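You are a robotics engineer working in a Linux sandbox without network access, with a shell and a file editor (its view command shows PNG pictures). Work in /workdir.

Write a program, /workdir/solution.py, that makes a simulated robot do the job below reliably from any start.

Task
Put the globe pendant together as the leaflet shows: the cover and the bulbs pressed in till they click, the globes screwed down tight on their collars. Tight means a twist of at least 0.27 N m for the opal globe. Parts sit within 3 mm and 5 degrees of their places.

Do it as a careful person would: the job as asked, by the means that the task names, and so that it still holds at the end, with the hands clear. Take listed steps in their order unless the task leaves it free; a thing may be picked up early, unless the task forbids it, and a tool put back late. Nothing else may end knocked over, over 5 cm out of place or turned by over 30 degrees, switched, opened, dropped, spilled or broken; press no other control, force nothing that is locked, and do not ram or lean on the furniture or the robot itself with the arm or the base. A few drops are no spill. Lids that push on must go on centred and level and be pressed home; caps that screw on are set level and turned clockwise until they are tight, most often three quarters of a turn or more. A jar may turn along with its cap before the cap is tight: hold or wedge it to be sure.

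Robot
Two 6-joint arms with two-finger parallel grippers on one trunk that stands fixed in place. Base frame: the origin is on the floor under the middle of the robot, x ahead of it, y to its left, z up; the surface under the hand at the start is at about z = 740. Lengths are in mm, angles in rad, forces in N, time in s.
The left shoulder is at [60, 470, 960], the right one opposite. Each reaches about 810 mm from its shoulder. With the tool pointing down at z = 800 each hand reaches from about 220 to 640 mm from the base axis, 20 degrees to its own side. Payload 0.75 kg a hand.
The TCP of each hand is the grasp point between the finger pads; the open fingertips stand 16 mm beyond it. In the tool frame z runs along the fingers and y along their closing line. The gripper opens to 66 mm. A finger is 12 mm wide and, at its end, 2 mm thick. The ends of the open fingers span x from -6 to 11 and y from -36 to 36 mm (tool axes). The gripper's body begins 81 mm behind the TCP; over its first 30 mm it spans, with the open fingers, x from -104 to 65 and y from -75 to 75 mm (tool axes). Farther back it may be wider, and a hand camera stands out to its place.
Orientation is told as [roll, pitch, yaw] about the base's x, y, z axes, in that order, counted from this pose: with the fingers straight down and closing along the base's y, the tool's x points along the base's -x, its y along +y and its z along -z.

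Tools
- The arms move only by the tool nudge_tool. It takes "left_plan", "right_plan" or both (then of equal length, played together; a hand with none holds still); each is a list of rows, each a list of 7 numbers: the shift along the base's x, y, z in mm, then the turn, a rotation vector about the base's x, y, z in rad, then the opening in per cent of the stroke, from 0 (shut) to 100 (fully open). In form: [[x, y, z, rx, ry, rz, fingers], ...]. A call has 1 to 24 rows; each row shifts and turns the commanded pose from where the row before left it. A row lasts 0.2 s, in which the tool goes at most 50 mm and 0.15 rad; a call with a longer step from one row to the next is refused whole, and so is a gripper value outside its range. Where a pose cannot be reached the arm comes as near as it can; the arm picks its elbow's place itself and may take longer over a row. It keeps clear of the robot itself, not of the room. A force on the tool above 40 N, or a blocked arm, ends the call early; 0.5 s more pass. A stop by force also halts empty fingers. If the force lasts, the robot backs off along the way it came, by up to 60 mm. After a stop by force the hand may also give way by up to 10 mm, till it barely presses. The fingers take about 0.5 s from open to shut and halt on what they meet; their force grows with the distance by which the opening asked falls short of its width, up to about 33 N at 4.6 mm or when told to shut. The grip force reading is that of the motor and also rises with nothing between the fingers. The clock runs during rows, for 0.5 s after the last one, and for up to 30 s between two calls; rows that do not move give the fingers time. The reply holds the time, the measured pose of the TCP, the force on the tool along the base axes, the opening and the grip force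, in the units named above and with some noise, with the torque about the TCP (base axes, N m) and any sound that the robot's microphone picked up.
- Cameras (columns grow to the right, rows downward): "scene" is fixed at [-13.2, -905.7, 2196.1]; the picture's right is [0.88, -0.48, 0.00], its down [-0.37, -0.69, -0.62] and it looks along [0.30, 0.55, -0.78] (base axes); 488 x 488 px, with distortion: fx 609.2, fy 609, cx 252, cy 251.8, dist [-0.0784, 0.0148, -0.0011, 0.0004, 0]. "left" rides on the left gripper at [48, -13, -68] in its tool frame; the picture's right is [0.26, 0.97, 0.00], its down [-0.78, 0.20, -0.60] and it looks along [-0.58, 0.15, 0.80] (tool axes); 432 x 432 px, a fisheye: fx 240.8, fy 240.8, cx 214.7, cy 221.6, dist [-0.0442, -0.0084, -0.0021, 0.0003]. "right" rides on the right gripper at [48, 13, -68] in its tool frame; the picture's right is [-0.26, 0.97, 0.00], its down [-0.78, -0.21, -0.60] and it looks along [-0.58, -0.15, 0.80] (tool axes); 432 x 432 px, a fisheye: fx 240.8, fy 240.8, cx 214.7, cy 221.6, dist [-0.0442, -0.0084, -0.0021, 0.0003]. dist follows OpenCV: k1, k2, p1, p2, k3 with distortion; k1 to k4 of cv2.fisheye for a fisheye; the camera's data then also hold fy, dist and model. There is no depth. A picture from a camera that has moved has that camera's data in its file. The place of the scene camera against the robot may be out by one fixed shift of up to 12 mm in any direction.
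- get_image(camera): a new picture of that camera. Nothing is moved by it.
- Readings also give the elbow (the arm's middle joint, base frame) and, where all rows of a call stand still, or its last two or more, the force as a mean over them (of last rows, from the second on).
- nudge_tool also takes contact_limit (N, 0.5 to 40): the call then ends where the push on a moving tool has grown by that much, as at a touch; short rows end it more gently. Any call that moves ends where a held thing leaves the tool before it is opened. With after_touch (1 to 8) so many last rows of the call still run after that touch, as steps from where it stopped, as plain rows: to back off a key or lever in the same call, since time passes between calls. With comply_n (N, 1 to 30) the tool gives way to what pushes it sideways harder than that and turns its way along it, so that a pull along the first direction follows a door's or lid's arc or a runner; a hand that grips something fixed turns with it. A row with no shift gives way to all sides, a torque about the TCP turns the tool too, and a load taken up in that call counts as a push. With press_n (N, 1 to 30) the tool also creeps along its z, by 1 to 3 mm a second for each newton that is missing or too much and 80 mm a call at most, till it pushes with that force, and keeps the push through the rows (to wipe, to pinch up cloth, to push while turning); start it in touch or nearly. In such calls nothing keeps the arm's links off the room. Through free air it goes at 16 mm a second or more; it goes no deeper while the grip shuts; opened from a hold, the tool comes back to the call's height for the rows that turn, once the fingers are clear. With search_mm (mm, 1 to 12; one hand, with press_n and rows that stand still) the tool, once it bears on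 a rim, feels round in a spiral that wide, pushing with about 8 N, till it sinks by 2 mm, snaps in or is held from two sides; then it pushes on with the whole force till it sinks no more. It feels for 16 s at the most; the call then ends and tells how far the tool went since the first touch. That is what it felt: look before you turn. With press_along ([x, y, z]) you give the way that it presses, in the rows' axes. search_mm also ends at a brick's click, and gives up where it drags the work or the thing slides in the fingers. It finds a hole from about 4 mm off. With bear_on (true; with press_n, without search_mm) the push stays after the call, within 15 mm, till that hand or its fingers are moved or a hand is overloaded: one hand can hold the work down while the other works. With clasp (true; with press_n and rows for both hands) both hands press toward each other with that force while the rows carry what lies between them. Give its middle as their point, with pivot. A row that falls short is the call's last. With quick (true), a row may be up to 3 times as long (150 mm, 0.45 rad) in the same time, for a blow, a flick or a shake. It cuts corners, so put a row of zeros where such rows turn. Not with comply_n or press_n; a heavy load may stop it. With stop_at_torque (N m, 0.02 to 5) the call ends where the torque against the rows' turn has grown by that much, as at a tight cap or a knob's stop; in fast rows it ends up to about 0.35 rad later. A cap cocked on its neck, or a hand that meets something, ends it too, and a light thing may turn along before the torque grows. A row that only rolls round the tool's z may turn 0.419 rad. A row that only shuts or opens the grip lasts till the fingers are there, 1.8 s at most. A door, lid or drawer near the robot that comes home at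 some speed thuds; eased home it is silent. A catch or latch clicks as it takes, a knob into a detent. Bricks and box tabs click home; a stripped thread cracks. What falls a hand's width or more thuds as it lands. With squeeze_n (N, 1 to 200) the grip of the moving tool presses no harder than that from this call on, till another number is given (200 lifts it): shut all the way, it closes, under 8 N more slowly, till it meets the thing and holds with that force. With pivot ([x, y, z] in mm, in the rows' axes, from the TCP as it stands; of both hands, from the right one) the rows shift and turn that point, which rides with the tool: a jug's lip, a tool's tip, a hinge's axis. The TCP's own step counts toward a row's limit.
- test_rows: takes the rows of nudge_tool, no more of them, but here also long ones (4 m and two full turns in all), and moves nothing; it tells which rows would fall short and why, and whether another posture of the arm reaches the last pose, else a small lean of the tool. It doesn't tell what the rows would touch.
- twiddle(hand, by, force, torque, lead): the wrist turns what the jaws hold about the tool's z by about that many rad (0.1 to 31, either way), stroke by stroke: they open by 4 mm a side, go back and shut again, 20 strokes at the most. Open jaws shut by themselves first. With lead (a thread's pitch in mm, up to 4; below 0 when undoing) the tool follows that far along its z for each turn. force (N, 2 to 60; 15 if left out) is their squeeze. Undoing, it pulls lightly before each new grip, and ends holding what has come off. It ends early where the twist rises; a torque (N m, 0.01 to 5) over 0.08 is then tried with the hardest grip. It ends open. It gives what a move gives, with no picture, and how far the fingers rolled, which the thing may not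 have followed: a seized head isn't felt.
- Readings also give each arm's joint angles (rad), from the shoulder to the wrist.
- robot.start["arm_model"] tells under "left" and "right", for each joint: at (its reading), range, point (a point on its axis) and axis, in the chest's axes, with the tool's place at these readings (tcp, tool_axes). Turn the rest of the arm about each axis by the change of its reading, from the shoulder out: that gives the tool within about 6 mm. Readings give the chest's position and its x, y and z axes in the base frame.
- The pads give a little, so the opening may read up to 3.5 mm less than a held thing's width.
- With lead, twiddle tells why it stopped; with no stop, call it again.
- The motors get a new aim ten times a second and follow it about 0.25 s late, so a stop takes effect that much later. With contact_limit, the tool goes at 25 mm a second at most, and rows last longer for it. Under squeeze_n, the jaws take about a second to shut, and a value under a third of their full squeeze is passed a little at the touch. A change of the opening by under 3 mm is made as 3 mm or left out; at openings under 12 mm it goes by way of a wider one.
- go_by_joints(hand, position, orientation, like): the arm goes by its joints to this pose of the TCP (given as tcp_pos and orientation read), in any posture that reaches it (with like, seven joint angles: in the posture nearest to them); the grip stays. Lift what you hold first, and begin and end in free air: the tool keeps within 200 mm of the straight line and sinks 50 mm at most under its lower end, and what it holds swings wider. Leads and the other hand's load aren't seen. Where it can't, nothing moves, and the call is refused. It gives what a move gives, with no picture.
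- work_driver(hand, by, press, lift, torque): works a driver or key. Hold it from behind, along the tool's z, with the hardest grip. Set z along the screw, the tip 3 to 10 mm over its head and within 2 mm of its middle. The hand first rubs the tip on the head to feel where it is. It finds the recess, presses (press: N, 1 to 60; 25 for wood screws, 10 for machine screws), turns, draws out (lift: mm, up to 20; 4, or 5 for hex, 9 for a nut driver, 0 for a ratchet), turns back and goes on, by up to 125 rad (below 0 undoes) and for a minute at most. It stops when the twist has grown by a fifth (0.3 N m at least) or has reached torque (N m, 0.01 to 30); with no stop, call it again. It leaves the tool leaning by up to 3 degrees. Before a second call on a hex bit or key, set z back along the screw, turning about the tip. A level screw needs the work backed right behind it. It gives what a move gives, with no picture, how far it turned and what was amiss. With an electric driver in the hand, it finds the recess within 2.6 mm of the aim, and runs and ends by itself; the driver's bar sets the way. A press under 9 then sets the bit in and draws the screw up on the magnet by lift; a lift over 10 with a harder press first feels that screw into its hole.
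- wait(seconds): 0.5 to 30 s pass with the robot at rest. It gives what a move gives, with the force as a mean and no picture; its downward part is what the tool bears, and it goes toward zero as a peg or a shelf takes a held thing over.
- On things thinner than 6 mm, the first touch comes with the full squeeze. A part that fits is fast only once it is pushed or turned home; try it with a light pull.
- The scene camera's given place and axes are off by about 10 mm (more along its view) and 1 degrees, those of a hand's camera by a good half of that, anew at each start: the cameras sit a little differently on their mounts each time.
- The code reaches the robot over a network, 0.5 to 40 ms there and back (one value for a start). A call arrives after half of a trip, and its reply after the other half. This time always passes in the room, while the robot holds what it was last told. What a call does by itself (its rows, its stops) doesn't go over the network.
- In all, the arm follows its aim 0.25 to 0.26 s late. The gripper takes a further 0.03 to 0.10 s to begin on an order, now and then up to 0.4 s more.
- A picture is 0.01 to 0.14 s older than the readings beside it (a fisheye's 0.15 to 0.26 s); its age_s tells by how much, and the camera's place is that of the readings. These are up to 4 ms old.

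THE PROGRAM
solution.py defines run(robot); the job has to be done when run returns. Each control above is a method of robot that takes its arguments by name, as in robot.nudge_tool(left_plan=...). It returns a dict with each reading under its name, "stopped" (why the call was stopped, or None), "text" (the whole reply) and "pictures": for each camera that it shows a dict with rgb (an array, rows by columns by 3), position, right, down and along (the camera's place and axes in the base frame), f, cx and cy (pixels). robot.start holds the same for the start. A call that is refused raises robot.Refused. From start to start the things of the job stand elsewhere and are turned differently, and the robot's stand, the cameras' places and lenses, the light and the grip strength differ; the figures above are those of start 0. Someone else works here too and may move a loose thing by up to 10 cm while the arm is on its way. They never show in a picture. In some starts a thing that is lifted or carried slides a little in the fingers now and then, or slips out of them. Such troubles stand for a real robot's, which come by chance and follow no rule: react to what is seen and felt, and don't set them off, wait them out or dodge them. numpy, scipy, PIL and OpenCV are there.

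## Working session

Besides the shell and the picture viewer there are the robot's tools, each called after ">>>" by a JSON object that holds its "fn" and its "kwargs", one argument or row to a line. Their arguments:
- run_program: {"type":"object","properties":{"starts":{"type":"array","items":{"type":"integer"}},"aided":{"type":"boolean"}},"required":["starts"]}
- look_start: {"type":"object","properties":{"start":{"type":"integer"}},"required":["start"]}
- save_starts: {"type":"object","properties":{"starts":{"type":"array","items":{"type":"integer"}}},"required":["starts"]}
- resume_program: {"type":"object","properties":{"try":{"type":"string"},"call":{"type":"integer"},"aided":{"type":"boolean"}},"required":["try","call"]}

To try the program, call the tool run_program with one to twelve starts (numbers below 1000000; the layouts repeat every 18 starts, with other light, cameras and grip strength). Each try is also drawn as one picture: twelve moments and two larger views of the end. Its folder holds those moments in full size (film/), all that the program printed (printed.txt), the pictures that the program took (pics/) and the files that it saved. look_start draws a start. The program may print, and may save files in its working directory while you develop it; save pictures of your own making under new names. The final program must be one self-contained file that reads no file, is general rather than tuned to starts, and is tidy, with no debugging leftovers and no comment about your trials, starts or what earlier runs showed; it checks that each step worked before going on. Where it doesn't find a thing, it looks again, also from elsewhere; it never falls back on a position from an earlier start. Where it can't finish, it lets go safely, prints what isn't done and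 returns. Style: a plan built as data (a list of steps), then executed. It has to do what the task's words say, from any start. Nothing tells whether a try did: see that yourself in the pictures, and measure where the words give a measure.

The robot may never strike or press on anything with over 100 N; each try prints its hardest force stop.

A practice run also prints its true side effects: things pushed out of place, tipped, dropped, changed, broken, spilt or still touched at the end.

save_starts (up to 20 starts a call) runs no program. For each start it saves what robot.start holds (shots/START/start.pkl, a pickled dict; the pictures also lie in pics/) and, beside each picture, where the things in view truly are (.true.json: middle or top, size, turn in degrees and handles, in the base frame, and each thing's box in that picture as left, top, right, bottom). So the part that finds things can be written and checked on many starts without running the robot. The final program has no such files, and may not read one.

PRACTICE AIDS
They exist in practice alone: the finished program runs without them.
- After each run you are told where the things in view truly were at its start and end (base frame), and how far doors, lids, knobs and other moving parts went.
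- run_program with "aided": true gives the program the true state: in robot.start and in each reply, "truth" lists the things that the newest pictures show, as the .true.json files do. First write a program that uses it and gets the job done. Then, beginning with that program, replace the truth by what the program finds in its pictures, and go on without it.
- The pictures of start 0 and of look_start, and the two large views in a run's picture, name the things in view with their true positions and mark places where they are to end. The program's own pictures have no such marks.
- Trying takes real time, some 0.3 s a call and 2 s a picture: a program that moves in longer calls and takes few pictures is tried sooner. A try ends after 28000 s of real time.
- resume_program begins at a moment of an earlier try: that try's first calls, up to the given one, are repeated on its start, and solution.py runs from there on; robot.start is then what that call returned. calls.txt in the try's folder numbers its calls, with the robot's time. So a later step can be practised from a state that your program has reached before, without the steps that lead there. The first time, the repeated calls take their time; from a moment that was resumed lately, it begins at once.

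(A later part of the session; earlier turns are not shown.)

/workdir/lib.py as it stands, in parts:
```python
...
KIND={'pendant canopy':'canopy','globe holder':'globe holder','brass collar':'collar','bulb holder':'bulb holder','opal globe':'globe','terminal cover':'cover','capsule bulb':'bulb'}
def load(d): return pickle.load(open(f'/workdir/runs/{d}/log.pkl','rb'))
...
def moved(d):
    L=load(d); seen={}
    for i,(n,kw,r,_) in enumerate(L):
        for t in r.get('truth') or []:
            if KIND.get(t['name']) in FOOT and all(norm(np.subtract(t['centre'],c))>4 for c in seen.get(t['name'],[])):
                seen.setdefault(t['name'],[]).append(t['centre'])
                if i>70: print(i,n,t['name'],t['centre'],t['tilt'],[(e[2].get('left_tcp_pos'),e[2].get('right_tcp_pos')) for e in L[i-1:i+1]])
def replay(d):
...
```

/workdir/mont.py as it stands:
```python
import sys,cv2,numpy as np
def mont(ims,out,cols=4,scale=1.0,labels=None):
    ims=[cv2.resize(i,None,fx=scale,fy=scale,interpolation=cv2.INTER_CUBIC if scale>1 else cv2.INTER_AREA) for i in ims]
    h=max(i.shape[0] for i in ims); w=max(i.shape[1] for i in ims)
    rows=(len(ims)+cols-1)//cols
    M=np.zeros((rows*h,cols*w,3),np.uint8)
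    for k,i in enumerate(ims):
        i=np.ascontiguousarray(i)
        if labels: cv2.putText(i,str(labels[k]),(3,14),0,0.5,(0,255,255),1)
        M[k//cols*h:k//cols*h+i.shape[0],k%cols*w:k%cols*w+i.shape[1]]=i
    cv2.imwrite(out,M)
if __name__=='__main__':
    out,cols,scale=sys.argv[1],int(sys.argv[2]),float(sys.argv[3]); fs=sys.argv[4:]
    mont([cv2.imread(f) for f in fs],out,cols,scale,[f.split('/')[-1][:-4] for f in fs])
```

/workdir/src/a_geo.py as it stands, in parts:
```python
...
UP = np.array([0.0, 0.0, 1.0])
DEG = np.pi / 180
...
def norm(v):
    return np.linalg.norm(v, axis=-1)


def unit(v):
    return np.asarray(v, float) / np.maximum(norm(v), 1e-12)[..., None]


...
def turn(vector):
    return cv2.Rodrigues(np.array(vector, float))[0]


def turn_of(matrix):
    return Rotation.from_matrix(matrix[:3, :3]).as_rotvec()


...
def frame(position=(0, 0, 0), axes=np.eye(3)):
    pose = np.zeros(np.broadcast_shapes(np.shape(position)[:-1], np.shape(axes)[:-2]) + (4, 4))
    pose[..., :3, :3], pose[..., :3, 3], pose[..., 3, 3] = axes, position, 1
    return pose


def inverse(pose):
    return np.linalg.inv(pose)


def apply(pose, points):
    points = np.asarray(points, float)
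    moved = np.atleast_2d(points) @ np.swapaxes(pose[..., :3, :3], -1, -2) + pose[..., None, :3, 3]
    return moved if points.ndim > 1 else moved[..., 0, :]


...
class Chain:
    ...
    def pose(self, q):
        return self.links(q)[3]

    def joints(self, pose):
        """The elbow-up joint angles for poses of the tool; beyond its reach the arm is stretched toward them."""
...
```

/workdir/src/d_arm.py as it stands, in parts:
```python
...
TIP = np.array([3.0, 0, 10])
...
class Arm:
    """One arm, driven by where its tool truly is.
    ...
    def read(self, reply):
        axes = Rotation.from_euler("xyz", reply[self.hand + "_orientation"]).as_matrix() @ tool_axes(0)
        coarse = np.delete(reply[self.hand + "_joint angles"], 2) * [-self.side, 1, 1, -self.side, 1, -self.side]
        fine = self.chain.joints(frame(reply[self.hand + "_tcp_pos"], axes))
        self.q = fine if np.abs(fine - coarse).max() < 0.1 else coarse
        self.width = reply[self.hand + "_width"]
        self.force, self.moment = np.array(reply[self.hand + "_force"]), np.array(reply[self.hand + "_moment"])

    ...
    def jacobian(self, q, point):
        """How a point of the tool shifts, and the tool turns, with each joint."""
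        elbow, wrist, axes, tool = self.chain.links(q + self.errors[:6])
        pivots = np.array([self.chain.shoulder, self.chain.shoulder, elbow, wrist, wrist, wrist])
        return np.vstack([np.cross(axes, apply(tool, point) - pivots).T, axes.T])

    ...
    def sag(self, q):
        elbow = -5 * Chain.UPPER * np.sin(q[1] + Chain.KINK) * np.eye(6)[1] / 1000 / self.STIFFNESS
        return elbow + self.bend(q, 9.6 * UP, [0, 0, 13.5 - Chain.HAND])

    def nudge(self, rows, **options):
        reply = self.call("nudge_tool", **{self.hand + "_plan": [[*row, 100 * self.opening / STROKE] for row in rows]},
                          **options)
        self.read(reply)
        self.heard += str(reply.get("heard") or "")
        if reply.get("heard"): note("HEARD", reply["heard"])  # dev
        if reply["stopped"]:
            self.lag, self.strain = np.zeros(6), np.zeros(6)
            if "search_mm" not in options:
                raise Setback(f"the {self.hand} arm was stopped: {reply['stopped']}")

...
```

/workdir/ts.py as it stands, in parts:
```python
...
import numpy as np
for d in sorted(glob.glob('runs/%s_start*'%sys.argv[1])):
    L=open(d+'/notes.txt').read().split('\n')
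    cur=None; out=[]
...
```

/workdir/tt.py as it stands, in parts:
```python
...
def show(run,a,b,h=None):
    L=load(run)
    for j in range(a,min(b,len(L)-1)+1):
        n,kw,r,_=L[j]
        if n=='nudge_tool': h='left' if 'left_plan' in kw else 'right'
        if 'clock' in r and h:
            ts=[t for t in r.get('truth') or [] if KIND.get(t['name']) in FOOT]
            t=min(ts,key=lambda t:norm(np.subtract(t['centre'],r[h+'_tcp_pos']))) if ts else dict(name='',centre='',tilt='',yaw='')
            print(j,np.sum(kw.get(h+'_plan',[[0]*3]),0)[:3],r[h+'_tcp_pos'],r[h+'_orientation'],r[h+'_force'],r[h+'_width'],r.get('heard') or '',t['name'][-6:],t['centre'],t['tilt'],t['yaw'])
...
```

```bash
cd /workdir && cat > tq.py <<'EOF'
from lib import *
import glob,re
for d in sorted(sum([glob.glob('runs/%s_start*'%a) for a in sys.argv[1:]],[])):
    try: N=open(d+'/notes.txt').read().split('\n')
    except: continue
    L=None; step=''; last=-9
    for l in N:
        if 'STEP' in l: step=l
        if ' push ' in l and 'bulb' in step:
            L=L or load(d[5:])
            j=int(l.split()[0])-1; n,kw,r,_=L[j]; h='left' if 'left_plan' in kw else 'right'
            ts=[t for t in r.get('truth') or [] if KIND.get(t['name'])=='bulb']
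            cs=[t for t in r.get('truth') or [] if KIND.get(t['name'])=='canopy']
            t=min(ts,key=lambda t:norm(np.subtract(t['centre'],r[h+'_tcp_pos'])))
            if j>last+1:
                print('\n',d[5:],step,j,h,r[h+'_tcp_pos'],np.degrees(r[h+'_orientation']).round(),'canopy y',cs[0]['yaw'],end='\n    ')
            last=j
            print('%s:%.0fN z%d t%d y%d%s'%(l.split()[2],r[h+'_force'][2],t['centre'][2],t['tilt'],(t['yaw']-cs[0]['yaw']+90)%180-90,' SNAP' if 'snap' in l else ''),end=' | ')
EOF
python3 tq.py 016 017 018
```

```text
 016_start3 633 STEP press bulb 1 in 722 right [540.7, -36.5, 860.7] [  1. -29.  48.] canopy y 88.0
    9:9N z845 t5 y2 | 13:8N z845 t1 y2 | 16:20N z845 t1 y2 | 19:22N z844 t1 y2 SNAP | 
 016_start3 731 STEP press bulb 2 in 806 left [551.8, 265.2, 867.4] [ -4. -16.  -4.] canopy y 88.0
    9:11N z845 t4 y1 | 13:11N z845 t3 y1 | 16:13N z845 t1 y1 | 19:18N z845 t1 y1 | 22:21N z844 t2 y1 SNAP | 
 016_start3 816 STEP press bulb 3 in 881 right [542.1, 52.9, 894.2] [ -1. -43.  23.] canopy y 88.0
    9:18N z879 t3 y0 SNAP | 
 018_start14 102 STEP bulb 0 157 right [618.1, -260.0, 863.5] [ -1. -30.  27.] canopy y -86.0
    9:12N z845 t1 y0 | 12:18N z845 t0 y0 | 15:20N z845 t2 y0 | 18:21N z844 t2 y-1 SNAP | 
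 018_start14 368 STEP bulb 3 436 right [599.9, -54.1, 899.0] [ -0. -35.  33.] canopy y -86.0
    9:12N z880 t0 y-2 | 12:9N z880 t4 y-1 | 15:15N z880 t5 y-1 | 18:24N z880 t6 y0 | 21:25N z880 t9 y0 | 24:24N z880 t10 y0 | 27:30N z880 t9 y1 | 
 018_start14 368 STEP bulb 3 456 right [591.1, -58.7, 893.9] [ -1. -29.  34.] canopy y -85.0
    9:6N z881 t7 y1 | 12:12N z880 t7 y1 | 15:15N z880 t7 y1 | 18:13N z880 t7 y1 | 21:21N z880 t8 y1 | 24:22N z880 t9 y1 | 
 018_start14 544 STEP bulb 3 622 right [595.7, -54.4, 901.4] [ -0. -35.  30.] canopy y -85.0
    9:11N z880 t1 y-1 | 12:11N z880 t3 y-1 | 15:17N z880 t3 y-1 | 18:17N z880 t8 y-1 | 21:23N z880 t8 y0 | 24:29N z880 t6 y0 | 
 018_start14 544 STEP bulb 3 642 right [593.5, -57.0, 893.7] [ -1. -27.  30.] canopy y -85.0
    9:18N z880 t1 y-1 | 12:17N z880 t2 y-1 | 15:20N z879 t2 y-1 SNAP | 
 018_start15 101 STEP bulb 0 157 right [620.8, -266.2, 865.1] [  0. -31.  11.] canopy y -85.0
    9:3N z845 t3 y0 | 12:8N z845 t3 y0 | 15:8N z845 t3 y-1 | 18:12N z845 t4 y0 | 21:10N z845 t2 y-1 | 24:21N z845 t0 y0 | 27:17N z844 t0 y-1 SNAP | 
 018_start15 455 STEP bulb 3 509 right [600.8, -64.6, 901.3] [ -1. -36.  45.] canopy y -85.0
    9:11N z880 t0 y-2 | 12:11N z880 t1 y-2 | 15:15N z880 t1 y-2 | 18:22N z879 t2 y-2 SNAP | 
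 018_start17 101 STEP bulb 0 158 right [514.6, -205.0, 864.5] [  1. -24.  24.] canopy y -90.0
    9:3N z845 t1 y-1 | 12:5N z845 t1 y-1 | 15:10N z845 t1 y-1 | 18:13N z845 t1 y-1 | 21:16N z845 t2 y-1 | 24:19N z845 t1 y-1 | 27:18N z845 t3 y-1 | 30:22N z845 t5 y-1 | 33:25N z845 t6 y-1 | 36:28N z845 t7 y-1 | 
 018_start17 250 STEP bulb 0 310 right [514.2, -205.2, 865.9] [  1. -25.  28.] canopy y -90.0
    9:10N z845 t1 y-1 | 12:8N z845 t1 y0 | 15:17N z845 t1 y-1 | 18:19N z845 t5 y0 | 21:24N z844 t5 y0 SNAP | 
 018_start17 550 STEP bulb 3 608 right [512.6, 6.1, 899.9] [  3. -31.  43.] canopy y -91.0
    9:2N z880 t4 y0 | 12:8N z880 t4 y0 | 15:8N z880 t4 y0 | 18:10N z880 t4 y0 | 21:19N z880 t1 y0 | 24:16N z880 t1 y0 | 27:19N z879 t3 y0 SNAP | 
 018_start2 174 STEP bulb 0 229 right [528.4, -92.9, 866.4] [  5. -28.   5.] canopy y -103.0
    9:2N z845 t1 y0 | 12:7N z845 t1 y-1 | 15:10N z845 t1 y0 | 18:6N z845 t1 y-1 | 21:14N z845 t1 y-1 | 24:18N z845 t1 y-1 | 27:23N z844 t0 y-1 SNAP | 
 018_start2 485 STEP bulb 3 548 left [572.5, 114.4, 899.4] [  4. -30. -38.] canopy y -103.0
    9:13N z880 t2 y-2 | 12:18N z880 t1 y-2 | 15:17N z879 t0 y-2 SNAP | 
 018_start3 105 STEP bulb 0 162 right [542.1, -38.7, 860.7] [ -0. -29.  51.] canopy y 88.0
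    9:13N z845 t0 y2 | 12:11N z845 t2 y2 | 15:18N z845 t2 y3 | 18:19N z844 t4 y3 SNAP | 
 018_start3 458 STEP bulb 3 511 left [549.2, 170.9, 902.1] [ -4. -16.  -6.] canopy y 88.0
    9:2N z880 t2 y0 | 12:5N z880 t2 y0 | 15:13N z880 t2 y0 | 18:12N z880 t2 y0 | 21:18N z880 t2 y1 | 24:20N z880 t1 y1 | 27:21N z880 t1 y0 | 30:21N z879 t2 y0 SNAP | 
 018_start7 139 STEP bulb 0 196 right [516.4, -188.2, 863.0] [ -1. -24.  39.] canopy y -89.0
    9:12N z845 t1 y-1 | 12:10N z845 t1 y0 | 15:17N z845 t1 y-1 | 18:14N z845 t3 y0 | 21:25N z844 t4 y0 SNAP | 
 018_start7 393 STEP bulb 3 445 right [510.5, 20.0, 900.4] [ -3. -30.  49.] canopy y -89.0
    9:-1N z880 t3 y0 | 12:3N z880 t4 y0 | 15:11N z880 t4 y0 | 18:12N z880 t4 y0 | 21:11N z880 t1 y0 | 24:16N z880 t1 y0 | 27:21N z879 t1 y0 SNAP | 
```

```bash
cd /workdir && cat > tj.py <<'EOF'
from lib import *
for a in sys.argv[1:]:
    run,i,j=a.split(':'); L=load(run.replace('_','_start')); q0=None; cmd=np.zeros(6)
    class R: start=L[0][2]
    for k in range(int(i),int(j)+1):
        n,kw,r,_=L[k]
        if n!='nudge_tool': continue
        h='left' if 'left_plan' in kw else 'right'
        arm=Arm(R,h); arm.read(r)
        if q0 is None: q0=arm.q; p0=arm.pose; print(a,'q',q0.round(2).tolist()); rad=unit((p0[:3,3]-arm.chain.shoulder)*[1,1,0]); B=np.array([rad,np.cross(UP,rad),UP]); continue
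        cmd+=np.sum(kw[h+'_plan'],0)[:6]
        ts=[t for t in r.get('truth') or [] if KIND.get(t['name'])=='bulb']
        t=min(ts,key=lambda t:norm(np.subtract(t['centre'],r[h+'_tcp_pos'])))
        print(k,'dq mrad',((arm.q-q0)*1000).round(),'tip',B@(apply(arm.pose,TIP)-apply(p0,TIP)),'rot',B@turn_of(arm.pose@inverse(p0))/DEG,'F',B@arm.force,'M',(B@arm.moment).round(2).tolist(),'cmd',(B@cmd[:3]).round(),B@cmd[3:]/DEG,'t',t['tilt'],r.get('heard') or '')
EOF
python3 tj.py 018_14:435:442 018_14:621:627 018_17:157:167 018_17:309:314 018_2:228:235 018_15:508:512 018_3:510:518
```

```text
018_14:435:442 q [0.67, 0.87, 0.86, -0.07, 0.78, 0.13]
436 dq mrad [  3.  10. -26. -11.  32.  -1.] tip [-0.5 -0.1 -0.1] rot [-0.7  0.9  0.2] F [ 7.  -0.4 11.7] M [-0.06, -0.13, 0.0] cmd [ -7.  -0. -21.] [-0.5  3.6  0.3] t 0 
437 dq mrad [ 2. -1. -4. -7. 21. -1.] tip [-2.6  0.3  0.2] rot [-0.4  0.9  0.1] F [20.1  0.2  9.2] M [-0.06, -0.21, 0.0] cmd [-11.  -3. -19.] [-0.2  4.1 -0.1] t 4 
438 dq mrad [  1.   4. -13.  -5.  29.   5.] tip [-2.4 -0.1 -0.6] rot [-0.2  1.1 -0.2] F [-0.4  0.1 15.2] M [0.12, -0.45, -0.01] cmd [-13.  -3. -37.] [-0.2  6.  -0.1] t 5 
439 dq mrad [ 1.  2. -8. -1. 27.  0.] tip [-2.9 -0.1 -1.1] rot [-0.1  1.2 -0.1] F [15.9 -1.  23.6] M [0.16, -0.27, -0.03] cmd [-20.  -3. -52.] [-0.2  8.1 -0.2] t 6 
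440 dq mrad [ 2.  3. -8. -4. 36.  0.] tip [-4.8  0.2 -3.2] rot [-0.3  1.8 -0. ] F [13.8 -0.1 25.2] M [0.13, -0.13, -0.06] cmd [-24.  -4. -60.] [-0.6  9.4 -0.1] t 9 
441 dq mrad [ 3.  1. -2. -7. 41.  3.] tip [-6.7  0.1 -4.7] rot [-0.4  2.3 -0.1] F [-0.3  0.2 24.3] M [0.04, -0.45, 0.0] cmd [-28.  -4. -71.] [-0.6 10.7 -0.2] t 10 
442 dq mrad [ 3.  5. -5. -6. 46.  7.] tip [-7.3  0.3 -6.6] rot [-0.2  2.6 -0.3] F [ 8.7  0.3 29.6] M [0.05, -0.26, -0.01] cmd [-33.  -3. -80.] [-0.3 12.  -0.3] t 9 
018_14:621:627 q [0.69, 0.85, 0.88, -0.15, 0.78, 0.25]
622 dq mrad [ -5.  10. -25.  22.  28. -28.] tip [-0.2 -0.4 -0.3] rot [0.3 0.9 0.6] F [-2.8 -1.3 11. ] M [-0.07, -0.43, 0.06] cmd [ -7.  -3. -21.] [0.4 3.7 0. ] t 1 
623 dq mrad [ -3.   1.  -7.  12.  21. -14.] tip [-2.2 -0.7 -0.3] rot [0.1 0.9 0.2] F [12.7 -1.1 10.6] M [0.07, -0.43, 0.01] cmd [-11.  -1. -19.] [0.2 4.2 0.1] t 3 
624 dq mrad [ -4.   7. -20.  20.  35. -19.] tip [-2.4 -0.5 -1. ] rot [0.4 1.4 0.2] F [ 3.8 -1.2 16.8] M [-0.13, -0.13, -0.02] cmd [-13.  -0. -37.] [0.4 6.  0.2] t 3 
625 dq mrad [ -3.  -1.  -5.  20.  34. -18.] tip [-4.8 -0.2 -1.3] rot [0.5 1.7 0.2] F [10.9 -0.3 17. ] M [-0.02, -0.27, -0.04] cmd [-18.  -1. -36.] [ 0.2  6.7 -0.1] t 8 
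626 dq mrad [ -3.   3.  -9.  17.  41. -18.] tip [-5.5 -0.2 -3.2] rot [0.3 2.1 0.2] F [ 0.8 -0.6 22.9] M [0.09, -0.4, 0.01] cmd [-24.  -2. -60.] [ 0.1  9.4 -0.1] t 8 
627 dq mrad [ -2.  10.  -8.  17.  44. -19.] tip [-6.8  0.  -9.1] rot [0.2 2.8 0.3] F [14.4  0.5 28.7] M [-0.05, -0.13, -0.02] cmd [-28.  -2. -70.] [ 0.1 10.6 -0.2] t 6 
018_17:157:167 q [0.54, 0.45, 1.68, -0.06, 0.56, 0.15]
158 dq mrad [ -3.  10. -26.  17.  40. -11.] tip [0.3 0.1 0.3] rot [ 0.5  1.4 -0.2] F [-8.5  0.3  3. ] M [-0.04, -0.14, 0.01] cmd [ 1. -1. -5.] [ 0.4  2.1 -0.4] t 1 
159 dq mrad [ -1.  11. -30.   8.  48.  -3.] tip [0.2 0.1 0.3] rot [ 0.2  1.6 -0.3] F [-6.1  0.3  5.4] M [0.08, -0.23, 0.0] cmd [ -3.   1. -10.] [ 0.2  3.1 -0.2] t 1 
160 dq mrad [ -2.  11. -30.  13.  47.  -5.] tip [ 0.2 -0.   0.2] rot [ 0.4  1.6 -0.4] F [-0.2 -0.3 10.3] M [0.03, 0.04, 0.02] cmd [ -5.   2. -15.] [ 0.4  3.9 -0.1] t 1 
161 dq mrad [ -1.  12. -31.  11.  48.  -4.] tip [0.1 0.  0.1] rot [ 0.3  1.7 -0.3] F [ 2.7 -0.4 13. ] M [0.06, -0.1, -0.03] cmd [ -9.   1. -20.] [0.1 4.8 0. ] t 1 
162 dq mrad [ -1.  12. -30.   8.  48.  -2.] tip [ 0.  -0.   0.1] rot [ 0.2  1.7 -0.3] F [ 3.8  0.1 16.1] M [0.04, -0.11, 0.0] cmd [-12.   1. -25.] [ 0.1  5.8 -0. ] t 2 
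163 dq mrad [ -2.  12. -30.  13.  50.  -8.] tip [-0.3 -0.1 -0.1] rot [ 0.3  1.8 -0.2] F [ 6.  -0.7 18.8] M [-0.09, -0.26, 0.08] cmd [-16.   1. -30.] [ 0.4  6.8 -0.2] t 1 
164 dq mrad [ -2.  11. -29.  15.  59. -11.] tip [-2.5  0.2 -1.2] rot [ 0.3  2.4 -0.1] F [ 2.6 -0.  18.5] M [-0.07, -0.41, 0.05] cmd [-20.   1. -35.] [ 0.2  7.8 -0.3] t 3 
165 dq mrad [ -1.  12. -29.  11.  62.  -2.] tip [-3.2  0.1 -1.8] rot [ 0.4  2.6 -0.5] F [ 5.3  0.5 21.5] M [0.07, -0.38, -0.03] cmd [-23.   1. -41.] [ 0.1  8.8 -0.4] t 5 
166 dq mrad [ -2.  13. -29.  16.  65. -16.] tip [-3.8  0.2 -2.3] rot [0.3 2.8 0.1] F [ 9.4  0.5 25. ] M [0.01, -0.16, 0.04] cmd [-27.   1. -46.] [ 0.   9.8 -0.1] t 6 
167 dq mrad [ -1.  16. -29.  13.  67.  -7.] tip [-4.7  0.1 -4.4] rot [ 0.3  3.1 -0.3] F [ 6.4  0.7 27.9] M [0.03, -0.25, 0.02] cmd [-31.   0. -51.] [ 0.1 10.8 -0.4] t 7 
018_17:309:314 q [0.53, 0.45, 1.69, 0.01, 0.55, 0.04]
310 dq mrad [  1.  12. -31.  -4.  49.   0.] tip [ 0.1  0.1 -0. ] rot [-0.2  1.7  0.2] F [-2.3  1.1 10.3] M [0.02, -0.37, -0.02] cmd [ -6.  -0. -11.] [-0.4  3.6  0.4] t 1 
311 dq mrad [  1.   5. -17.  -4.  35.  -6.] tip [-1.4 -0.1  0.1] rot [-0.4  1.3  0.5] F [8.  0.2 8.3] M [-0.04, -0.43, 0.05] cmd [-11.  -0.  -9.] [-0.4  3.8  0.4] t 1 
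312 dq mrad [  1.   7. -20.  -7.  41.  13.] tip [-1.4 -0.3 -0.1] rot [-0.   1.6 -0.4] F [-0.2 -0.5 17. ] M [0.03, -0.39, -0.02] cmd [-12.   0. -21.] [-0.   5.3 -0.1] t 1 
313 dq mrad [ -0.   8. -22.  -1.  49.  -5.] tip [-2.6 -0.2 -0.9] rot [-0.2  2.   0.3] F [-1.9  0.4 19.3] M [-0.07, -0.39, 0.07] cmd [-15.   0. -27.] [-0.1  6.4  0.2] t 5 
314 dq mrad [  2.  10. -20.  -9.  45.   7.] tip [-2.7 -0.2 -2.3] rot [-0.3  2.  -0. ] F [11.  -0.6 23.7] M [0.02, -0.18, -0.02] cmd [-24.   2. -37.] [-0.3  8.2  0.4] t 5 snap
018_2:228:235 q [0.76, 0.67, 1.31, -0.37, 0.71, 0.87]
229 dq mrad [ -6.  19. -51.  52.  60. -47.] tip [0.7 0.6 0.3] rot [ 1.   2.1 -0.2] F [-9.7 -0.9  2.5] M [-0.02, -0.2, 0.09] cmd [ 1. -1. -6.] [ 0.9  2.8 -0.5] t 1 
230 dq mrad [ -4.  22. -57.  50.  67. -41.] tip [0.9 0.6 0.1] rot [ 1.   2.2 -0.5] F [-5.4 -0.2  7.2] M [0.04, -0.05, 0.01] cmd [ -2.   1. -12.] [ 0.7  3.7 -0.5] t 1 
231 dq mrad [ -4.  23. -59.  49.  69. -47.] tip [ 0.9  0.7 -0. ] rot [ 0.7  2.4 -0.2] F [ 2.   0.3 10. ] M [-0.13, 0.14, -0.02] cmd [ -4.   1. -18.] [ 0.6  4.5 -0.3] t 1 
232 dq mrad [ -3.  20. -52.  46.  68. -38.] tip [-0.3  0.6 -0. ] rot [ 0.8  2.4 -0.5] F [14.7  0.1  5.7] M [-0.16, -0.21, 0.07] cmd [ -9.   1. -15.] [ 0.7  4.9 -0.7] t 1 
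233 dq mrad [ -3.  22. -55.  45.  70. -34.] tip [-0.1  0.5 -0.3] rot [ 0.8  2.4 -0.8] F [-4.5 -0.6 14.4] M [0.04, -0.29, 0.07] cmd [-11.  -1. -30.] [ 0.9  6.5 -1. ] t 1 
234 dq mrad [ -3.  23. -59.  47.  74. -35.] tip [-0.   0.5 -0.4] rot [ 0.9  2.5 -0.8] F [ 8.2  1.  17.8] M [-0.03, 0.1, -0.07] cmd [-14.  -2. -37.] [ 0.9  7.4 -1.1] t 1 
235 dq mrad [ -4.  24. -57.  48.  71. -38.] tip [-0.   0.5 -1.4] rot [ 0.9  2.5 -0.6] F [18.8  1.  22.9] M [-0.07, 0.08, -0.02] cmd [-22.  -2. -47.] [ 0.8  9.2 -1.2] t 0 snap
018_15:508:512 q [0.61, 0.83, 0.94, 0.15, 0.73, -0.26]
509 dq mrad [  6.  16. -40. -35.  46.  38.] tip [-0.4  0.2 -0.3] rot [-0.6  1.5 -0.7] F [-4.1  0.1 11.2] M [0.0, -0.38, 0.01] cmd [ -7.   3. -20.] [-0.4  4.4 -0.4] t 0 
510 dq mrad [  4.  11. -28. -28.  39.  29.] tip [-1.2 -0.1 -0.6] rot [-0.5  1.4 -0.5] F [11.9 -0.6 10.8] M [-0.11, -0.52, -0.01] cmd [-11.   1. -19.] [-0.3  4.8 -0.4] t 1 
511 dq mrad [  4.  12. -32. -29.  44.  38.] tip [-1.4 -0.3 -0.8] rot [-0.3  1.6 -0.8] F [-0.5 -0.  14.9] M [-0.03, -0.51, 0.03] cmd [-13.   1. -37.] [-0.1  6.7 -0.6] t 1 
512 dq mrad [  3.  14. -33. -23.  44.  26.] tip [-1.2 -0.  -1.6] rot [-0.3  1.6 -0.4] F [20.8  0.6 21.9] M [-0.09, -0.21, 0.02] cmd [-20.   1. -51.] [-0.2  8.7 -0.3] t 2 snap
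018_3:510:518 q [-0.57, 0.62, 1.21, 0.09, 1.01, -0.49]
511 dq mrad [  5.  17. -36. -18.  41.  10.] tip [ 0.5 -0.2  0.1] rot [-0.7  1.3  0.1] F [-11.8  -0.6   1.7] M [0.03, -0.15, -0.01] cmd [ 1.  1. -6.] [-0.8  2.1  0.2] t 2 
512 dq mrad [  4.  20. -42. -17.  47.   9.] tip [ 0.5 -0.1  0. ] rot [-0.7  1.5  0.2] F [-6.4  0.4  5.4] M [0.05, -0.12, -0.02] cmd [ -1.   1. -11.] [-0.8  2.9  0.2] t 2 
513 dq mrad [  5.  21. -42. -17.  47.   9.] tip [ 0.6 -0.1 -0.2] rot [-0.7  1.5  0.2] F [ 4.3 -0.8 12.6] M [0.0, 0.26, 0.01] cmd [ -4.   1. -17.] [-0.9  3.8  0.3] t 2 
514 dq mrad [  4.  22. -44. -17.  50.  10.] tip [ 0.5 -0.  -0.4] rot [-0.7  1.7  0.1] F [-4.6 -0.2 11.5] M [0.08, -0.16, -0.04] cmd [ -6.   1. -22.] [-0.9  4.7  0.3] t 2 
515 dq mrad [  4.  19. -38. -16.  44.   5.] tip [ 0.1  0.1 -0.6] rot [-0.7  1.5  0.4] F [ 0.9 -0.3 18.1] M [0.05, -0.27, -0.03] cmd [-12.   1. -32.] [-0.9  6.   0.3] t 2 
516 dq mrad [  4.  19. -38. -15.  47.   6.] tip [-0.4  0.1 -0.7] rot [-0.7  1.7  0.3] F [ 1.5 -0.  19.6] M [0.02, -0.08, -0.01] cmd [-11.   1. -33.] [-0.9  6.4  0.3] t 1 
517 dq mrad [  4.  21. -39. -16.  49.   7.] tip [-0.6 -0.2 -1.1] rot [-0.7  1.8  0.3] F [-0.1 -0.4 20.6] M [0.1, 0.0, -0.02] cmd [-13.   1. -38.] [-1.   6.9  0.4] t 1 
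518 dq mrad [  4.  23. -40. -19.  52.  10.] tip [-1.2 -0.5 -2.3] rot [-0.8  2.   0.2] F [-1.4 -0.4 20.9] M [0.1, -0.05, -0.01] cmd [-16.   1. -44.] [-1.   7.8  0.4] t 2 snap
```

```bash
cd /workdir && cat > tk.py <<'EOF'
from lib import *
for a in sys.argv[1:]:
    run,i,j=a.split(':'); L=load(run.replace('_','_start')); q0=None
    class R: start=L[0][2]
    X=[];Y=[]
    for k in range(int(i),int(j)+1):
        n,kw,r,_=L[k]
        if n!='nudge_tool': continue
        h='left' if 'left_plan' in kw else 'right'
        arm=Arm(R,h); arm.read(r)
        if q0 is None: q0=arm.q; C=arm.chain.pose(arm.q+arm.sag(arm.q)+np.array([0,1,0,0,0,0])*arm.PLAY)
        else:
            for row in kw[h+'_plan']: C=frame(C[:3,3]+row[:3],turn(row[3:6])@C[:3,:3])
        J=arm.jacobian(arm.q,np.zeros(3)); tau=-J.T@np.r_[arm.force/1000,arm.moment]
        X.append(arm.chain.joints(C)-arm.q); Y.append(tau)
    X=np.array(X);Y=np.array(Y)
    print(a,' '.join('j%d K=%.0f off=%.2f res=%.2f rng=%.1f |'%(m,*np.polyfit(X[:,m],Y[:,m],1),np.std(Y[:,m]-np.polyval(np.polyfit(X[:,m],Y[:,m],1),X[:,m])),np.ptp(Y[:,m])) for m in (1,2,4)))
EOF
python3 tk.py 018_14:435:442 018_14:621:627 018_17:157:167 018_17:309:314 018_2:228:235 018_15:508:512 018_3:510:518 018_7:444:451; sed -n 95,169p src/a_geo.py
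```

```text
018_14:435:442 j1 K=231 off=7.67 res=1.54 rng=17.4 | j2 K=194 off=5.62 res=1.51 rng=11.4 | j4 K=95 off=1.49 res=0.96 rng=4.5 |
018_14:621:627 j1 K=230 off=8.44 res=1.38 rng=14.8 | j2 K=194 off=5.41 res=1.42 rng=10.5 | j4 K=103 off=1.13 res=0.87 rng=4.4 |
018_17:157:167 j1 K=246 off=1.51 res=1.21 rng=14.5 | j2 K=290 off=4.67 res=0.97 rng=13.4 | j4 K=145 off=-0.81 res=0.58 rng=5.0 |
018_17:309:314 j1 K=211 off=5.11 res=0.95 rng=10.4 | j2 K=311 off=5.24 res=0.97 rng=10.2 | j4 K=99 off=0.01 res=0.57 rng=4.0 |
018_2:228:235 j1 K=284 off=2.50 res=1.81 rng=15.0 | j2 K=298 off=4.31 res=0.82 rng=15.3 | j4 K=217 off=-0.91 res=1.20 rng=6.3 |
018_15:508:512 j1 K=195 off=7.99 res=1.72 rng=10.9 | j2 K=284 off=5.96 res=0.88 rng=10.1 | j4 K=102 off=0.37 res=1.18 rng=5.1 |
018_3:510:518 j1 K=237 off=2.44 res=1.66 rng=11.5 | j2 K=239 off=4.58 res=1.43 rng=9.6 | j4 K=109 off=-0.88 res=0.90 rng=3.5 |
018_7:444:451 j1 K=267 off=2.94 res=2.99 rng=16.2 | j2 K=182 off=4.22 res=1.75 rng=13.7 | j4 K=168 off=-0.86 res=1.38 rng=6.3 |
    return frame(place - axes @ np.asarray(point, float), axes)


def between(a, b, share):
    return varied(a, share * np.r_[(b - a)[:3, 3], turn_of(b @ inverse(a))])


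def apart(a, b):
    """The way between two poses in mm, counting a turn as the shift that takes as long."""
    return max(norm((b - a)[:3, 3]), 310 * norm(turn_of(b @ inverse(a))))


def tilt(pose):
    return np.arccos(np.clip(pose[2, 2], -1, 1))


def swing(start, end):
    """The least turn that takes one direction into another."""
    return turn(unit(np.cross(start, end)) * np.arccos(np.clip(start @ end, -1, 1)))


def square_to(axis):
    """Two unit vectors that make a right-handed set with the axis."""
    u = unit(np.cross(axis, [1.0, 0, 0] if abs(axis[0]) < 0.9 else [0, 1.0, 0]))
    return u, np.cross(axis, u)


def axes_along(axis):
    return np.column_stack([*square_to(axis), axis])


def tool_axes(heading, lean=0.0):
    """Fingers down and closing level, leaning out toward the heading, with the camera behind them."""
    return rot(2, heading) @ rot(1, np.pi - lean)


class Chain:
    """The six joints of one arm: waist, shoulder, elbow, forearm roll, wrist bend, wrist roll."""
    UPPER, KINK, FORE, HAND = 305.85, 0.19595, 300.0, 199.74
    TOOL = np.array([[0.0, 0, 1], [0, 1, 0], [-1, 0, 0]])
    LOW = np.array([-2.4, -1.7, 0.3, -2.3, 0.2, -2.85])
    HIGH = np.array([2.4, 1.217, 3.0, 2.3, 1.95, 2.85])

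    def __init__(self, shoulder):
        self.shoulder = np.array(shoulder, float)

    def links(self, q):
        """Elbow, wrist, the joints' axes and the tool's pose."""
        q = np.moveaxis(q, -1, 0)
        waist = rot(2, q[0])
        elbow = self.shoulder + self.UPPER * (waist @ rot(1, q[1] + self.KINK))[..., 2]
        fore = waist @ rot(1, q[1] + q[2] - np.pi / 2) @ rot(0, q[3])
        wrist = elbow + self.FORE * fore[..., 0]
        hand = fore @ rot(1, q[4]) @ rot(0, q[5])
        axes = np.stack([waist[..., 2], waist[..., 1], waist[..., 1], fore[..., 0], fore[..., 1], hand[..., 0]], -2)
        return elbow, wrist, axes, frame(wrist + self.HAND * hand[..., 0], hand @ self.TOOL)

    def pose(self, q):
        return self.links(q)[3]

    def joints(self, pose):
        """The elbow-up joint angles for poses of the tool; beyond its reach the arm is stretched toward them."""
        d = pose[..., :3, 3] - self.HAND * pose[..., :3, 2] - self.shoulder
        a, b = self.UPPER, self.FORE
        span = np.clip(norm(d), 100, a + b - 0.3)
        slope = np.arctan2(norm(d[..., :2]), d[..., 2])
        upper = slope - np.arccos((a * a + span * span - b * b) / (2 * a * span))
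        fore = slope + np.arccos((b * b + span * span - a * a) / (2 * b * span))
        waist = np.arctan2(d[..., 1], d[..., 0])
        m = rot(1, np.pi / 2 - fore) @ rot(2, -waist) @ pose[..., :3, :3] @ self.TOOL.T
        return np.stack([waist, upper - self.KINK, fore - upper + self.KINK, np.arctan2(m[..., 1, 0], -m[..., 2, 0]),
                         np.arccos(np.clip(m[..., 0, 0], -1, 1)), np.arctan2(m[..., 0, 1], m[..., 0, 2])], -1)

    def within(self, q):
        return np.all((q > self.LOW) & (q < self.HIGH), -1)
```

```bash
cd /workdir && for s in 2 3 14; do grep -v "^    " runs/018_start$s/notes.txt | grep -v lower | grep -B4 "have moved" | cut -c1-170; echo; done; cat src/f_world.py
```

```text
64 STEP collar 0
64 PICK right collar [377.4 -83.7 744.5] cost 0.42 lean 15->15 open 58.00
67 spot collar [-0.1  0.5 -0.5] 0.75 1.00 1.00
71 spot collar [0. 0. 0.] 0.00 1.00 0.00
71 SETBACK things round a collar have moved

172 CHECK bulb 0 [ 0.1 -0.1 -0.1] tilt 0.42 0.55 0.78 TRUE [-0.4 -6.4 -0.1] y-88 t0
172 STEP globe 0
176 spot globe [-0.7 -0.6 -0.8] 0.71 1.00 1.00
180 spot globe [-7.2  1.7 -0.2] 0.06 1.00 0.08
180 SETBACK things round a globe have moved

462    push 24 [6.3 3.  2.7] [14.  10.7 22.2]  TRUE [-8.1 -0.4 -0.4] y96 t9
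463 SETBACK the right arm was stopped: stopped in row 4 (right hand): the force on the tool passed its limit at 40 N (the readings are from after the stop); the commanded
469 held [-1.2  0.4 -3.5] [-1.9 -8.8 -2.4] 0.72 21 58 w 13.20 SLID
481 spot bulb [-10.4   2.9   0.3] 0.23 0.80 0.38
481 SETBACK things round a bulb have moved

def from_above(views, height, image_of):
    """The pictures laid over each other as a map of the table, sharp for what lies at this height."""
    coarse, total, weights = cv2.resize(table_grid(height), None, fx=0.2, fy=0.2), 0, 1e-6
    for view in views:
        fine = cv2.resize(np.float32(np.dstack([view.project(coarse), 300 / norm(coarse - view.eye)])), CELLS[::-1])
        weight = np.atleast_3d(view.sample(view.clear, fine[..., :2]) * fine[..., 2] ** 2)
        total, weights = total + weight * np.atleast_3d(view.sample(image_of(view), fine[..., :2])), weights + weight
    return np.squeeze(total / weights)


def slab_score(image, solid, spin):
    """How much an oblong of the solid's size stands out from its surroundings."""
    (a, b), c, s = solid[3:5], np.cos(spin), np.sin(spin)

    def band(low, high):
        return mean_over(image, np.hypot(a, b) + 20, lambda x, y: np.abs(
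            np.maximum(np.abs(c * x + s * y) - a, np.abs(c * y - s * x) - b) - (low + high) / 2) < (high - low) / 2)

    return np.minimum(band(-a, 0), band(-12, 0)) - band(4, 16)


def find_slabs(views):
    """The canopy, then the holders."""
    image, slabs = from_above(views, 16, lambda view: view.maps["brass"]), []
    grid, spins = table_grid(0), np.arange(0, 180, 6) * DEG
    for kind in ("canopy", "globe holder", "bulb holder"):
        scores = np.dstack([slab_score(image, SOLIDS[kind][0], spin) for spin in spins])
        fits = [Fit(views, OUTLINES[kind], frame(grid[cell], rot(2, spins[scores[cell].argmax()])),
                    doubts(10, 0, 0, 5), (8, 4, 2), lambda pose: Solids([Thing(kind, pose)]))
                for cell in peaks(scores.max(2), 0.15, 15)[:4]]
        best = max(fits, key=lambda fit: fit.sure, default=None)
        if best and best.sure > 0.35:
            slabs.append(Thing(kind, best.pose))
        elif kind == "canopy":
            raise Setback("the canopy was not found")
    return slabs


def fit_thing(thing, others, views, doubt, reaches=(6, 3, 2), outline=None):
    """Fit a thing's outline, leaving out what it or other things hide."""
    others = [other for other in others if other is not thing]
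    return Fit(views, outline or OUTLINES[thing.kind], thing.pose, doubt, reaches,
               lambda pose: Solids([*others, Thing(thing.kind, pose)]))


def calibrate(arms, views):
    """First by the round parts, which show in single pictures, then by these and the slabs together."""
    for arm in arms:
        calibrate_mount(arm, views)
    for view in views:
        view.locate()
    sightings = [sighting for view in views for sighting in sightings_in(view)]
    for radius in (35, 20):
        groups = [group for group in clusters(sightings, radius) if len(group) > 1]
        if len(groups) < 3:
            raise Setback("too few parts were seen")
        things = calibrate_joints(arms, views, groups)
    things += find_slabs(views)
    for _ in range(2):
        groups = []
        for thing in things:
            fits = [(view, fit_thing(thing, things, [view], doubts(5, 5, 0.5, 0.5), (8, 4, 2, 1.5)))
                    for view in views if norm(view.eye - thing.place) < 600]
            groups.append([Sighting(thing.kind, view, fit) for view, fit in fits if fit.sure > 0.5])
        things = calibrate_joints(arms, views, [group for group in groups if group])


def likely_places(views, kind, solids):
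    """Where the map of the table shows a patch of about the part's size and colour."""
    heights = {"globe": (34, 48), "collar": (9, 25), "cover": (16, 34), "bulb": range(10, 60, 8)}[kind]
    scores = []
    for height in heights:
        if kind == "bulb":
            image = from_above(views, height, lambda view: np.dstack([view.colour, view.maps["thing"]]))
            core = ring_mean(image, 0, 5)
            score = 1.5 * core[..., 3] ** 3 * norm(core - ring_mean(image, 10, 15))
        elif kind == "collar":
            image = from_above(views, height, lambda view: view.maps["brass"])
            score = ring_mean(image, 13, 19) - ring_mean(image, 25, 30)
        else:
            material, size = {"globe": ("white", 28), "cover": ("dark", 20)}[kind]
            image = from_above(views, height, lambda view: view.maps[material])
            score = ring_mean(image, 0, size) - 1.5 * ring_mean(image, size + 10, size + 18)
        likely = score >= min(0.15, score.max())
        score[likely] *= solids.gap(table_grid(height)[likely]) > 5
        scores.append(score)
    scores = np.dstack(scores)
    return [np.r_[CORNER + np.multiply(cell, CELL), TABLE + heights[scores[cell].argmax()]]
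            for cell in peaks(scores.max(2), 0.15, 9)[:16 if kind == "bulb" else 8]]


# The ways in which a part can lie: its axes and the height of its middle.
RESTS = {"cover": [(np.eye(3), 10), (rot(0, np.pi / 2), 18), (rot(1, np.pi / 2), 23)], "collar": [(np.eye(3), 4.5)],
         "bulb": [(np.eye(3), 21), (rot(0, np.pi / 2), 7.5)], "globe": [(np.eye(3), 34)]}
SEATS = {"cover": np.array([[0, 0, 26.0]]), "collar": SOCKETS - 12.5 * UP, "bulb": SOCKETS + 12 * UP,
         "globe": SOCKETS + 26 * UP}


class World:
    """What is known of the table: the canopy and the parts fitted to it, the holders and the loose parts."""

    def __init__(self):
        self.canopy, self.holders, self.loose, self.fitted = None, [], [], []
        self.bare, self.usable = np.zeros(CELLS), np.zeros(CELLS)

    def seat(self, kind, number):
        return self.canopy.pose @ frame(SEATS[kind][number])

    def vacant(self, kind):
        return [number for number in range(len(SEATS[kind])) if (kind, number) not in self.fitted]

    def things(self, but=None):
        fitted = [Thing(kind, self.seat(kind, number)) for kind, number in self.fitted if (kind, number) != but]
        return [thing for thing in [self.canopy, *self.holders, *self.loose, *fitted] if thing and thing is not but]

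    def ground(self, place, but=None, radius=3.0):
        """The height of what a foot of this radius would stand on under the place."""
        heights = np.arange(TABLE, max(place[2], TABLE + 1), 0.5)
        points = arc(place * [1, 1, 0], *square_to(UP), radius) + heights[:, None, None] * UP
        return heights[Solids(self.things(but)).gap(points).min(1) < 0.25].max(initial=TABLE)

    def at_rest(self, part, pose):
        """A part's measured pose, set upright and onto its ground if it nearly is so."""
        if tilt(pose) > 7 * DEG:
            return pose
        pose = frame(pose[:3, 3], swing(pose[:3, 2], UP) @ pose[:3, :3])
        foot = pose[:3, 3] - FOOT[part.kind] * UP
        drop = min((foot[2] - self.ground(foot + 4 * UP, part, radius) for radius in (1, 5, 14)), key=abs)
        return shifted(pose, -drop * UP) if abs(drop) < 3 else pose

    def read(self, views):
        canopy, *self.holders = find_slabs(views)
        if self.canopy and canopy.pose[:, 0] @ self.canopy.pose[:, 0] < 0:
            canopy.pose = canopy.pose @ frame(axes=rot(2, np.pi))
        self.canopy, self.loose = canopy, []
        self.bare = from_above(views, 0, lambda view: view.maps["table"])
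        groups = clusters([sighting for view in views for sighting in sightings_in(view)], 18)
        for kind in ("globe", "cover", "collar", "bulb"):
            if self.vacant(kind):
                places = [np.median([s.place for s in group], 0) for group in groups if group[0].kind == kind]
                self.find_parts(views, kind, places + likely_places(views, kind, Solids(self.things())))
        explained = np.array([Solids(self.things()).gap(rows) < 25 for rows in np.split(table_grid(10), 10)])
        self.usable = CELL * cv2.distanceTransform(np.uint8((self.bare > 0.5) | np.vstack(explained)), cv2.DIST_L2, 5)

    def has_changed(self, view, place, also=()):
        """Whether a picture shows something round a place where the table should be bare."""
        grid = table_grid(0)
        points = grid[(norm((grid - place)[..., :2]) < 75) & (self.bare > 0.85)]
        points = points[view.sees(points) & (view.shows("thing", points) > 0.7)] if len(points) else points
        return len(points) and np.sum(~Solids([*self.things(), *also]).hides(points, view.eye, 6)) * CELL ** 2 > 250

    def ways_to_lie(self, kind, place):
        ground, poses = self.ground(place), []
        for number, (axes, height) in enumerate(RESTS[kind]):
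            for spin in np.arange(0, 180 if kind == "cover" else 360 if number else 1, 22.5) * DEG:
                poses.append(frame([*place[:2], ground + height], rot(2, spin) @ axes))
        return poses

    def find_parts(self, views, kind, places):
        doubt = doubts(8, 4, *{"cover": (2, 15), "collar": (3, 0), "bulb": (3, 12), "globe": (0, 0)}[kind])
        fits = []
        for poses in (self.ways_to_lie(kind, place) for place in places):
            place = poses[0][:3, 3]
            near = sorted((view for view in views if view.sees(place)), key=lambda view: norm(view.eye - place))
            if kind != "cover":
                near = [view for view in near if view.shows("dark", arc(place, *square_to(UP), 15)).mean() < 0.5]
            if len(near) > 1:
                rough = max((Fit(near[:4], OUTLINES[kind], pose, doubt, (6, 3, 2)) for pose in poses),
                            key=lambda fit: fit.sure)
                fit = fit_thing(Thing(kind, rough.pose), self.things(), near[:7], doubt, (4, 2, 1.5))
                around = (arc(fit.place, *square_to(UP), 55)[:, :2] - CORNER) / CELL
                fit.sure *= 0.7 + 0.3 * ramp(View.sample(self.bare, around[:, ::-1]).mean(), 0.1, 0.35)
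                fits.append(fit)
        self.spare = getattr(self, "spare", {}) | {kind: []}  # dev
        for fit in sorted(fits, key=lambda fit: -fit.sure):
            core = apply(fit.pose, np.outer([-10, 0, 10, 18] if kind == "bulb" else [0], UP))
            if fit.sure > 0.4 and Solids(self.things()).gap(core).min() > 0.5:
                if sum(part.kind == kind for part in self.loose) < len(self.vacant(kind)):
                    self.loose.append(Thing(kind, self.at_rest(Thing(kind, fit.pose), fit.pose), fit.sure))
                else:  # dev
                    self.spare[kind].append((round(float(fit.sure), 2), fit.place.round().tolist()))  # dev
```

```bash
cd /workdir && cat ed.py build.py && grep -n "turned\|THREAD_" src/*.py tp.py | cut -c1-140
```

```text
def sub(p,*pairs):
    p=p if '/' in p else [f for f in __import__('glob').glob(f'/workdir/src/{p}_*.py')][0]
    t=open(p).read()
    for a,b in zip(pairs[::2],pairs[1::2]):
        if isinstance(a,tuple):
            i=t.index(a[0]); j=t.index(a[1],i) if a[1] else len(t); t=t[:i]+b+t[j:]
        else:
            assert a in t,(p,a); t=t.replace(a,b)
    open(p,'w').write(t)
import sys,glob,os
args=sys.argv[1:]
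final='final' in args
if final or not args or args[0]=='all':
    extra=[a for a in args if a not in('final','all')]
    args=[os.path.basename(f)[:-3] for f in sorted(glob.glob('src/[a-y]_*.py'))]+extra+([] if final else ['z_dev'])
out=''
for f in args:
    t=open(f if '/' in f else f'src/{f}.py').read()
    if final: t='\n'.join(l for l in t.split('\n') if not l.endswith('# dev'))
    out+=('\n\n' if out else '')+t.strip('\n')+'\n'
open('solution.py','w').write(out)
compile(out,'solution.py','exec')
src/a_geo.py:89:    """A pose shifted by the first three numbers and turned about its own origin by the last three."""
src/h_plan.py:219:    """Set a part on a free place: upright and best turned as its seat is, or else lying with its top outward."""
src/i_bench.py:89:        """Find how the part sits in the fingers, where it may have slid or turned."""
src/i_bench.py:109:        """Look at a bulb or globe from low down, from as many sides as it takes to tell how it is turned."""
src/j_job.py:4:THREAD_TURN, THREAD_DROP = 745 * DEG, 4.5
src/j_job.py:10:        self.to_pull, self.turned = 2 * self.arms, np.zeros(len(SOCKETS))
src/j_job.py:181:        height = THREAD_DROP * (kind == "globe")
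src/j_job.py:202:        self.turned[number], self.in_doubt = 0, (kind, number)
src/j_job.py:210:            step = min(heading - last, (20 if self.turned[number] < THREAD_TURN - 70 * DEG else 4) * DEG)
src/j_job.py:214:            self.turned[number] += step
src/j_job.py:215:            note("   turn %.0f" % (self.turned[number] / DEG), arm.moment[2], arm.width, arm.force, true("globe", self.worl
src/j_job.py:217:            if arm.moment[2] > 0.75 - 0.25 * ramp(self.turned[number], THREAD_TURN + 2, THREAD_TURN + 5):
src/j_job.py:233:            height = THREAD_DROP * ramp(self.turned[number], THREAD_TURN, 0)
src/j_job.py:249:            if self.turned[number] > 2.5 * THREAD_TURN:
```

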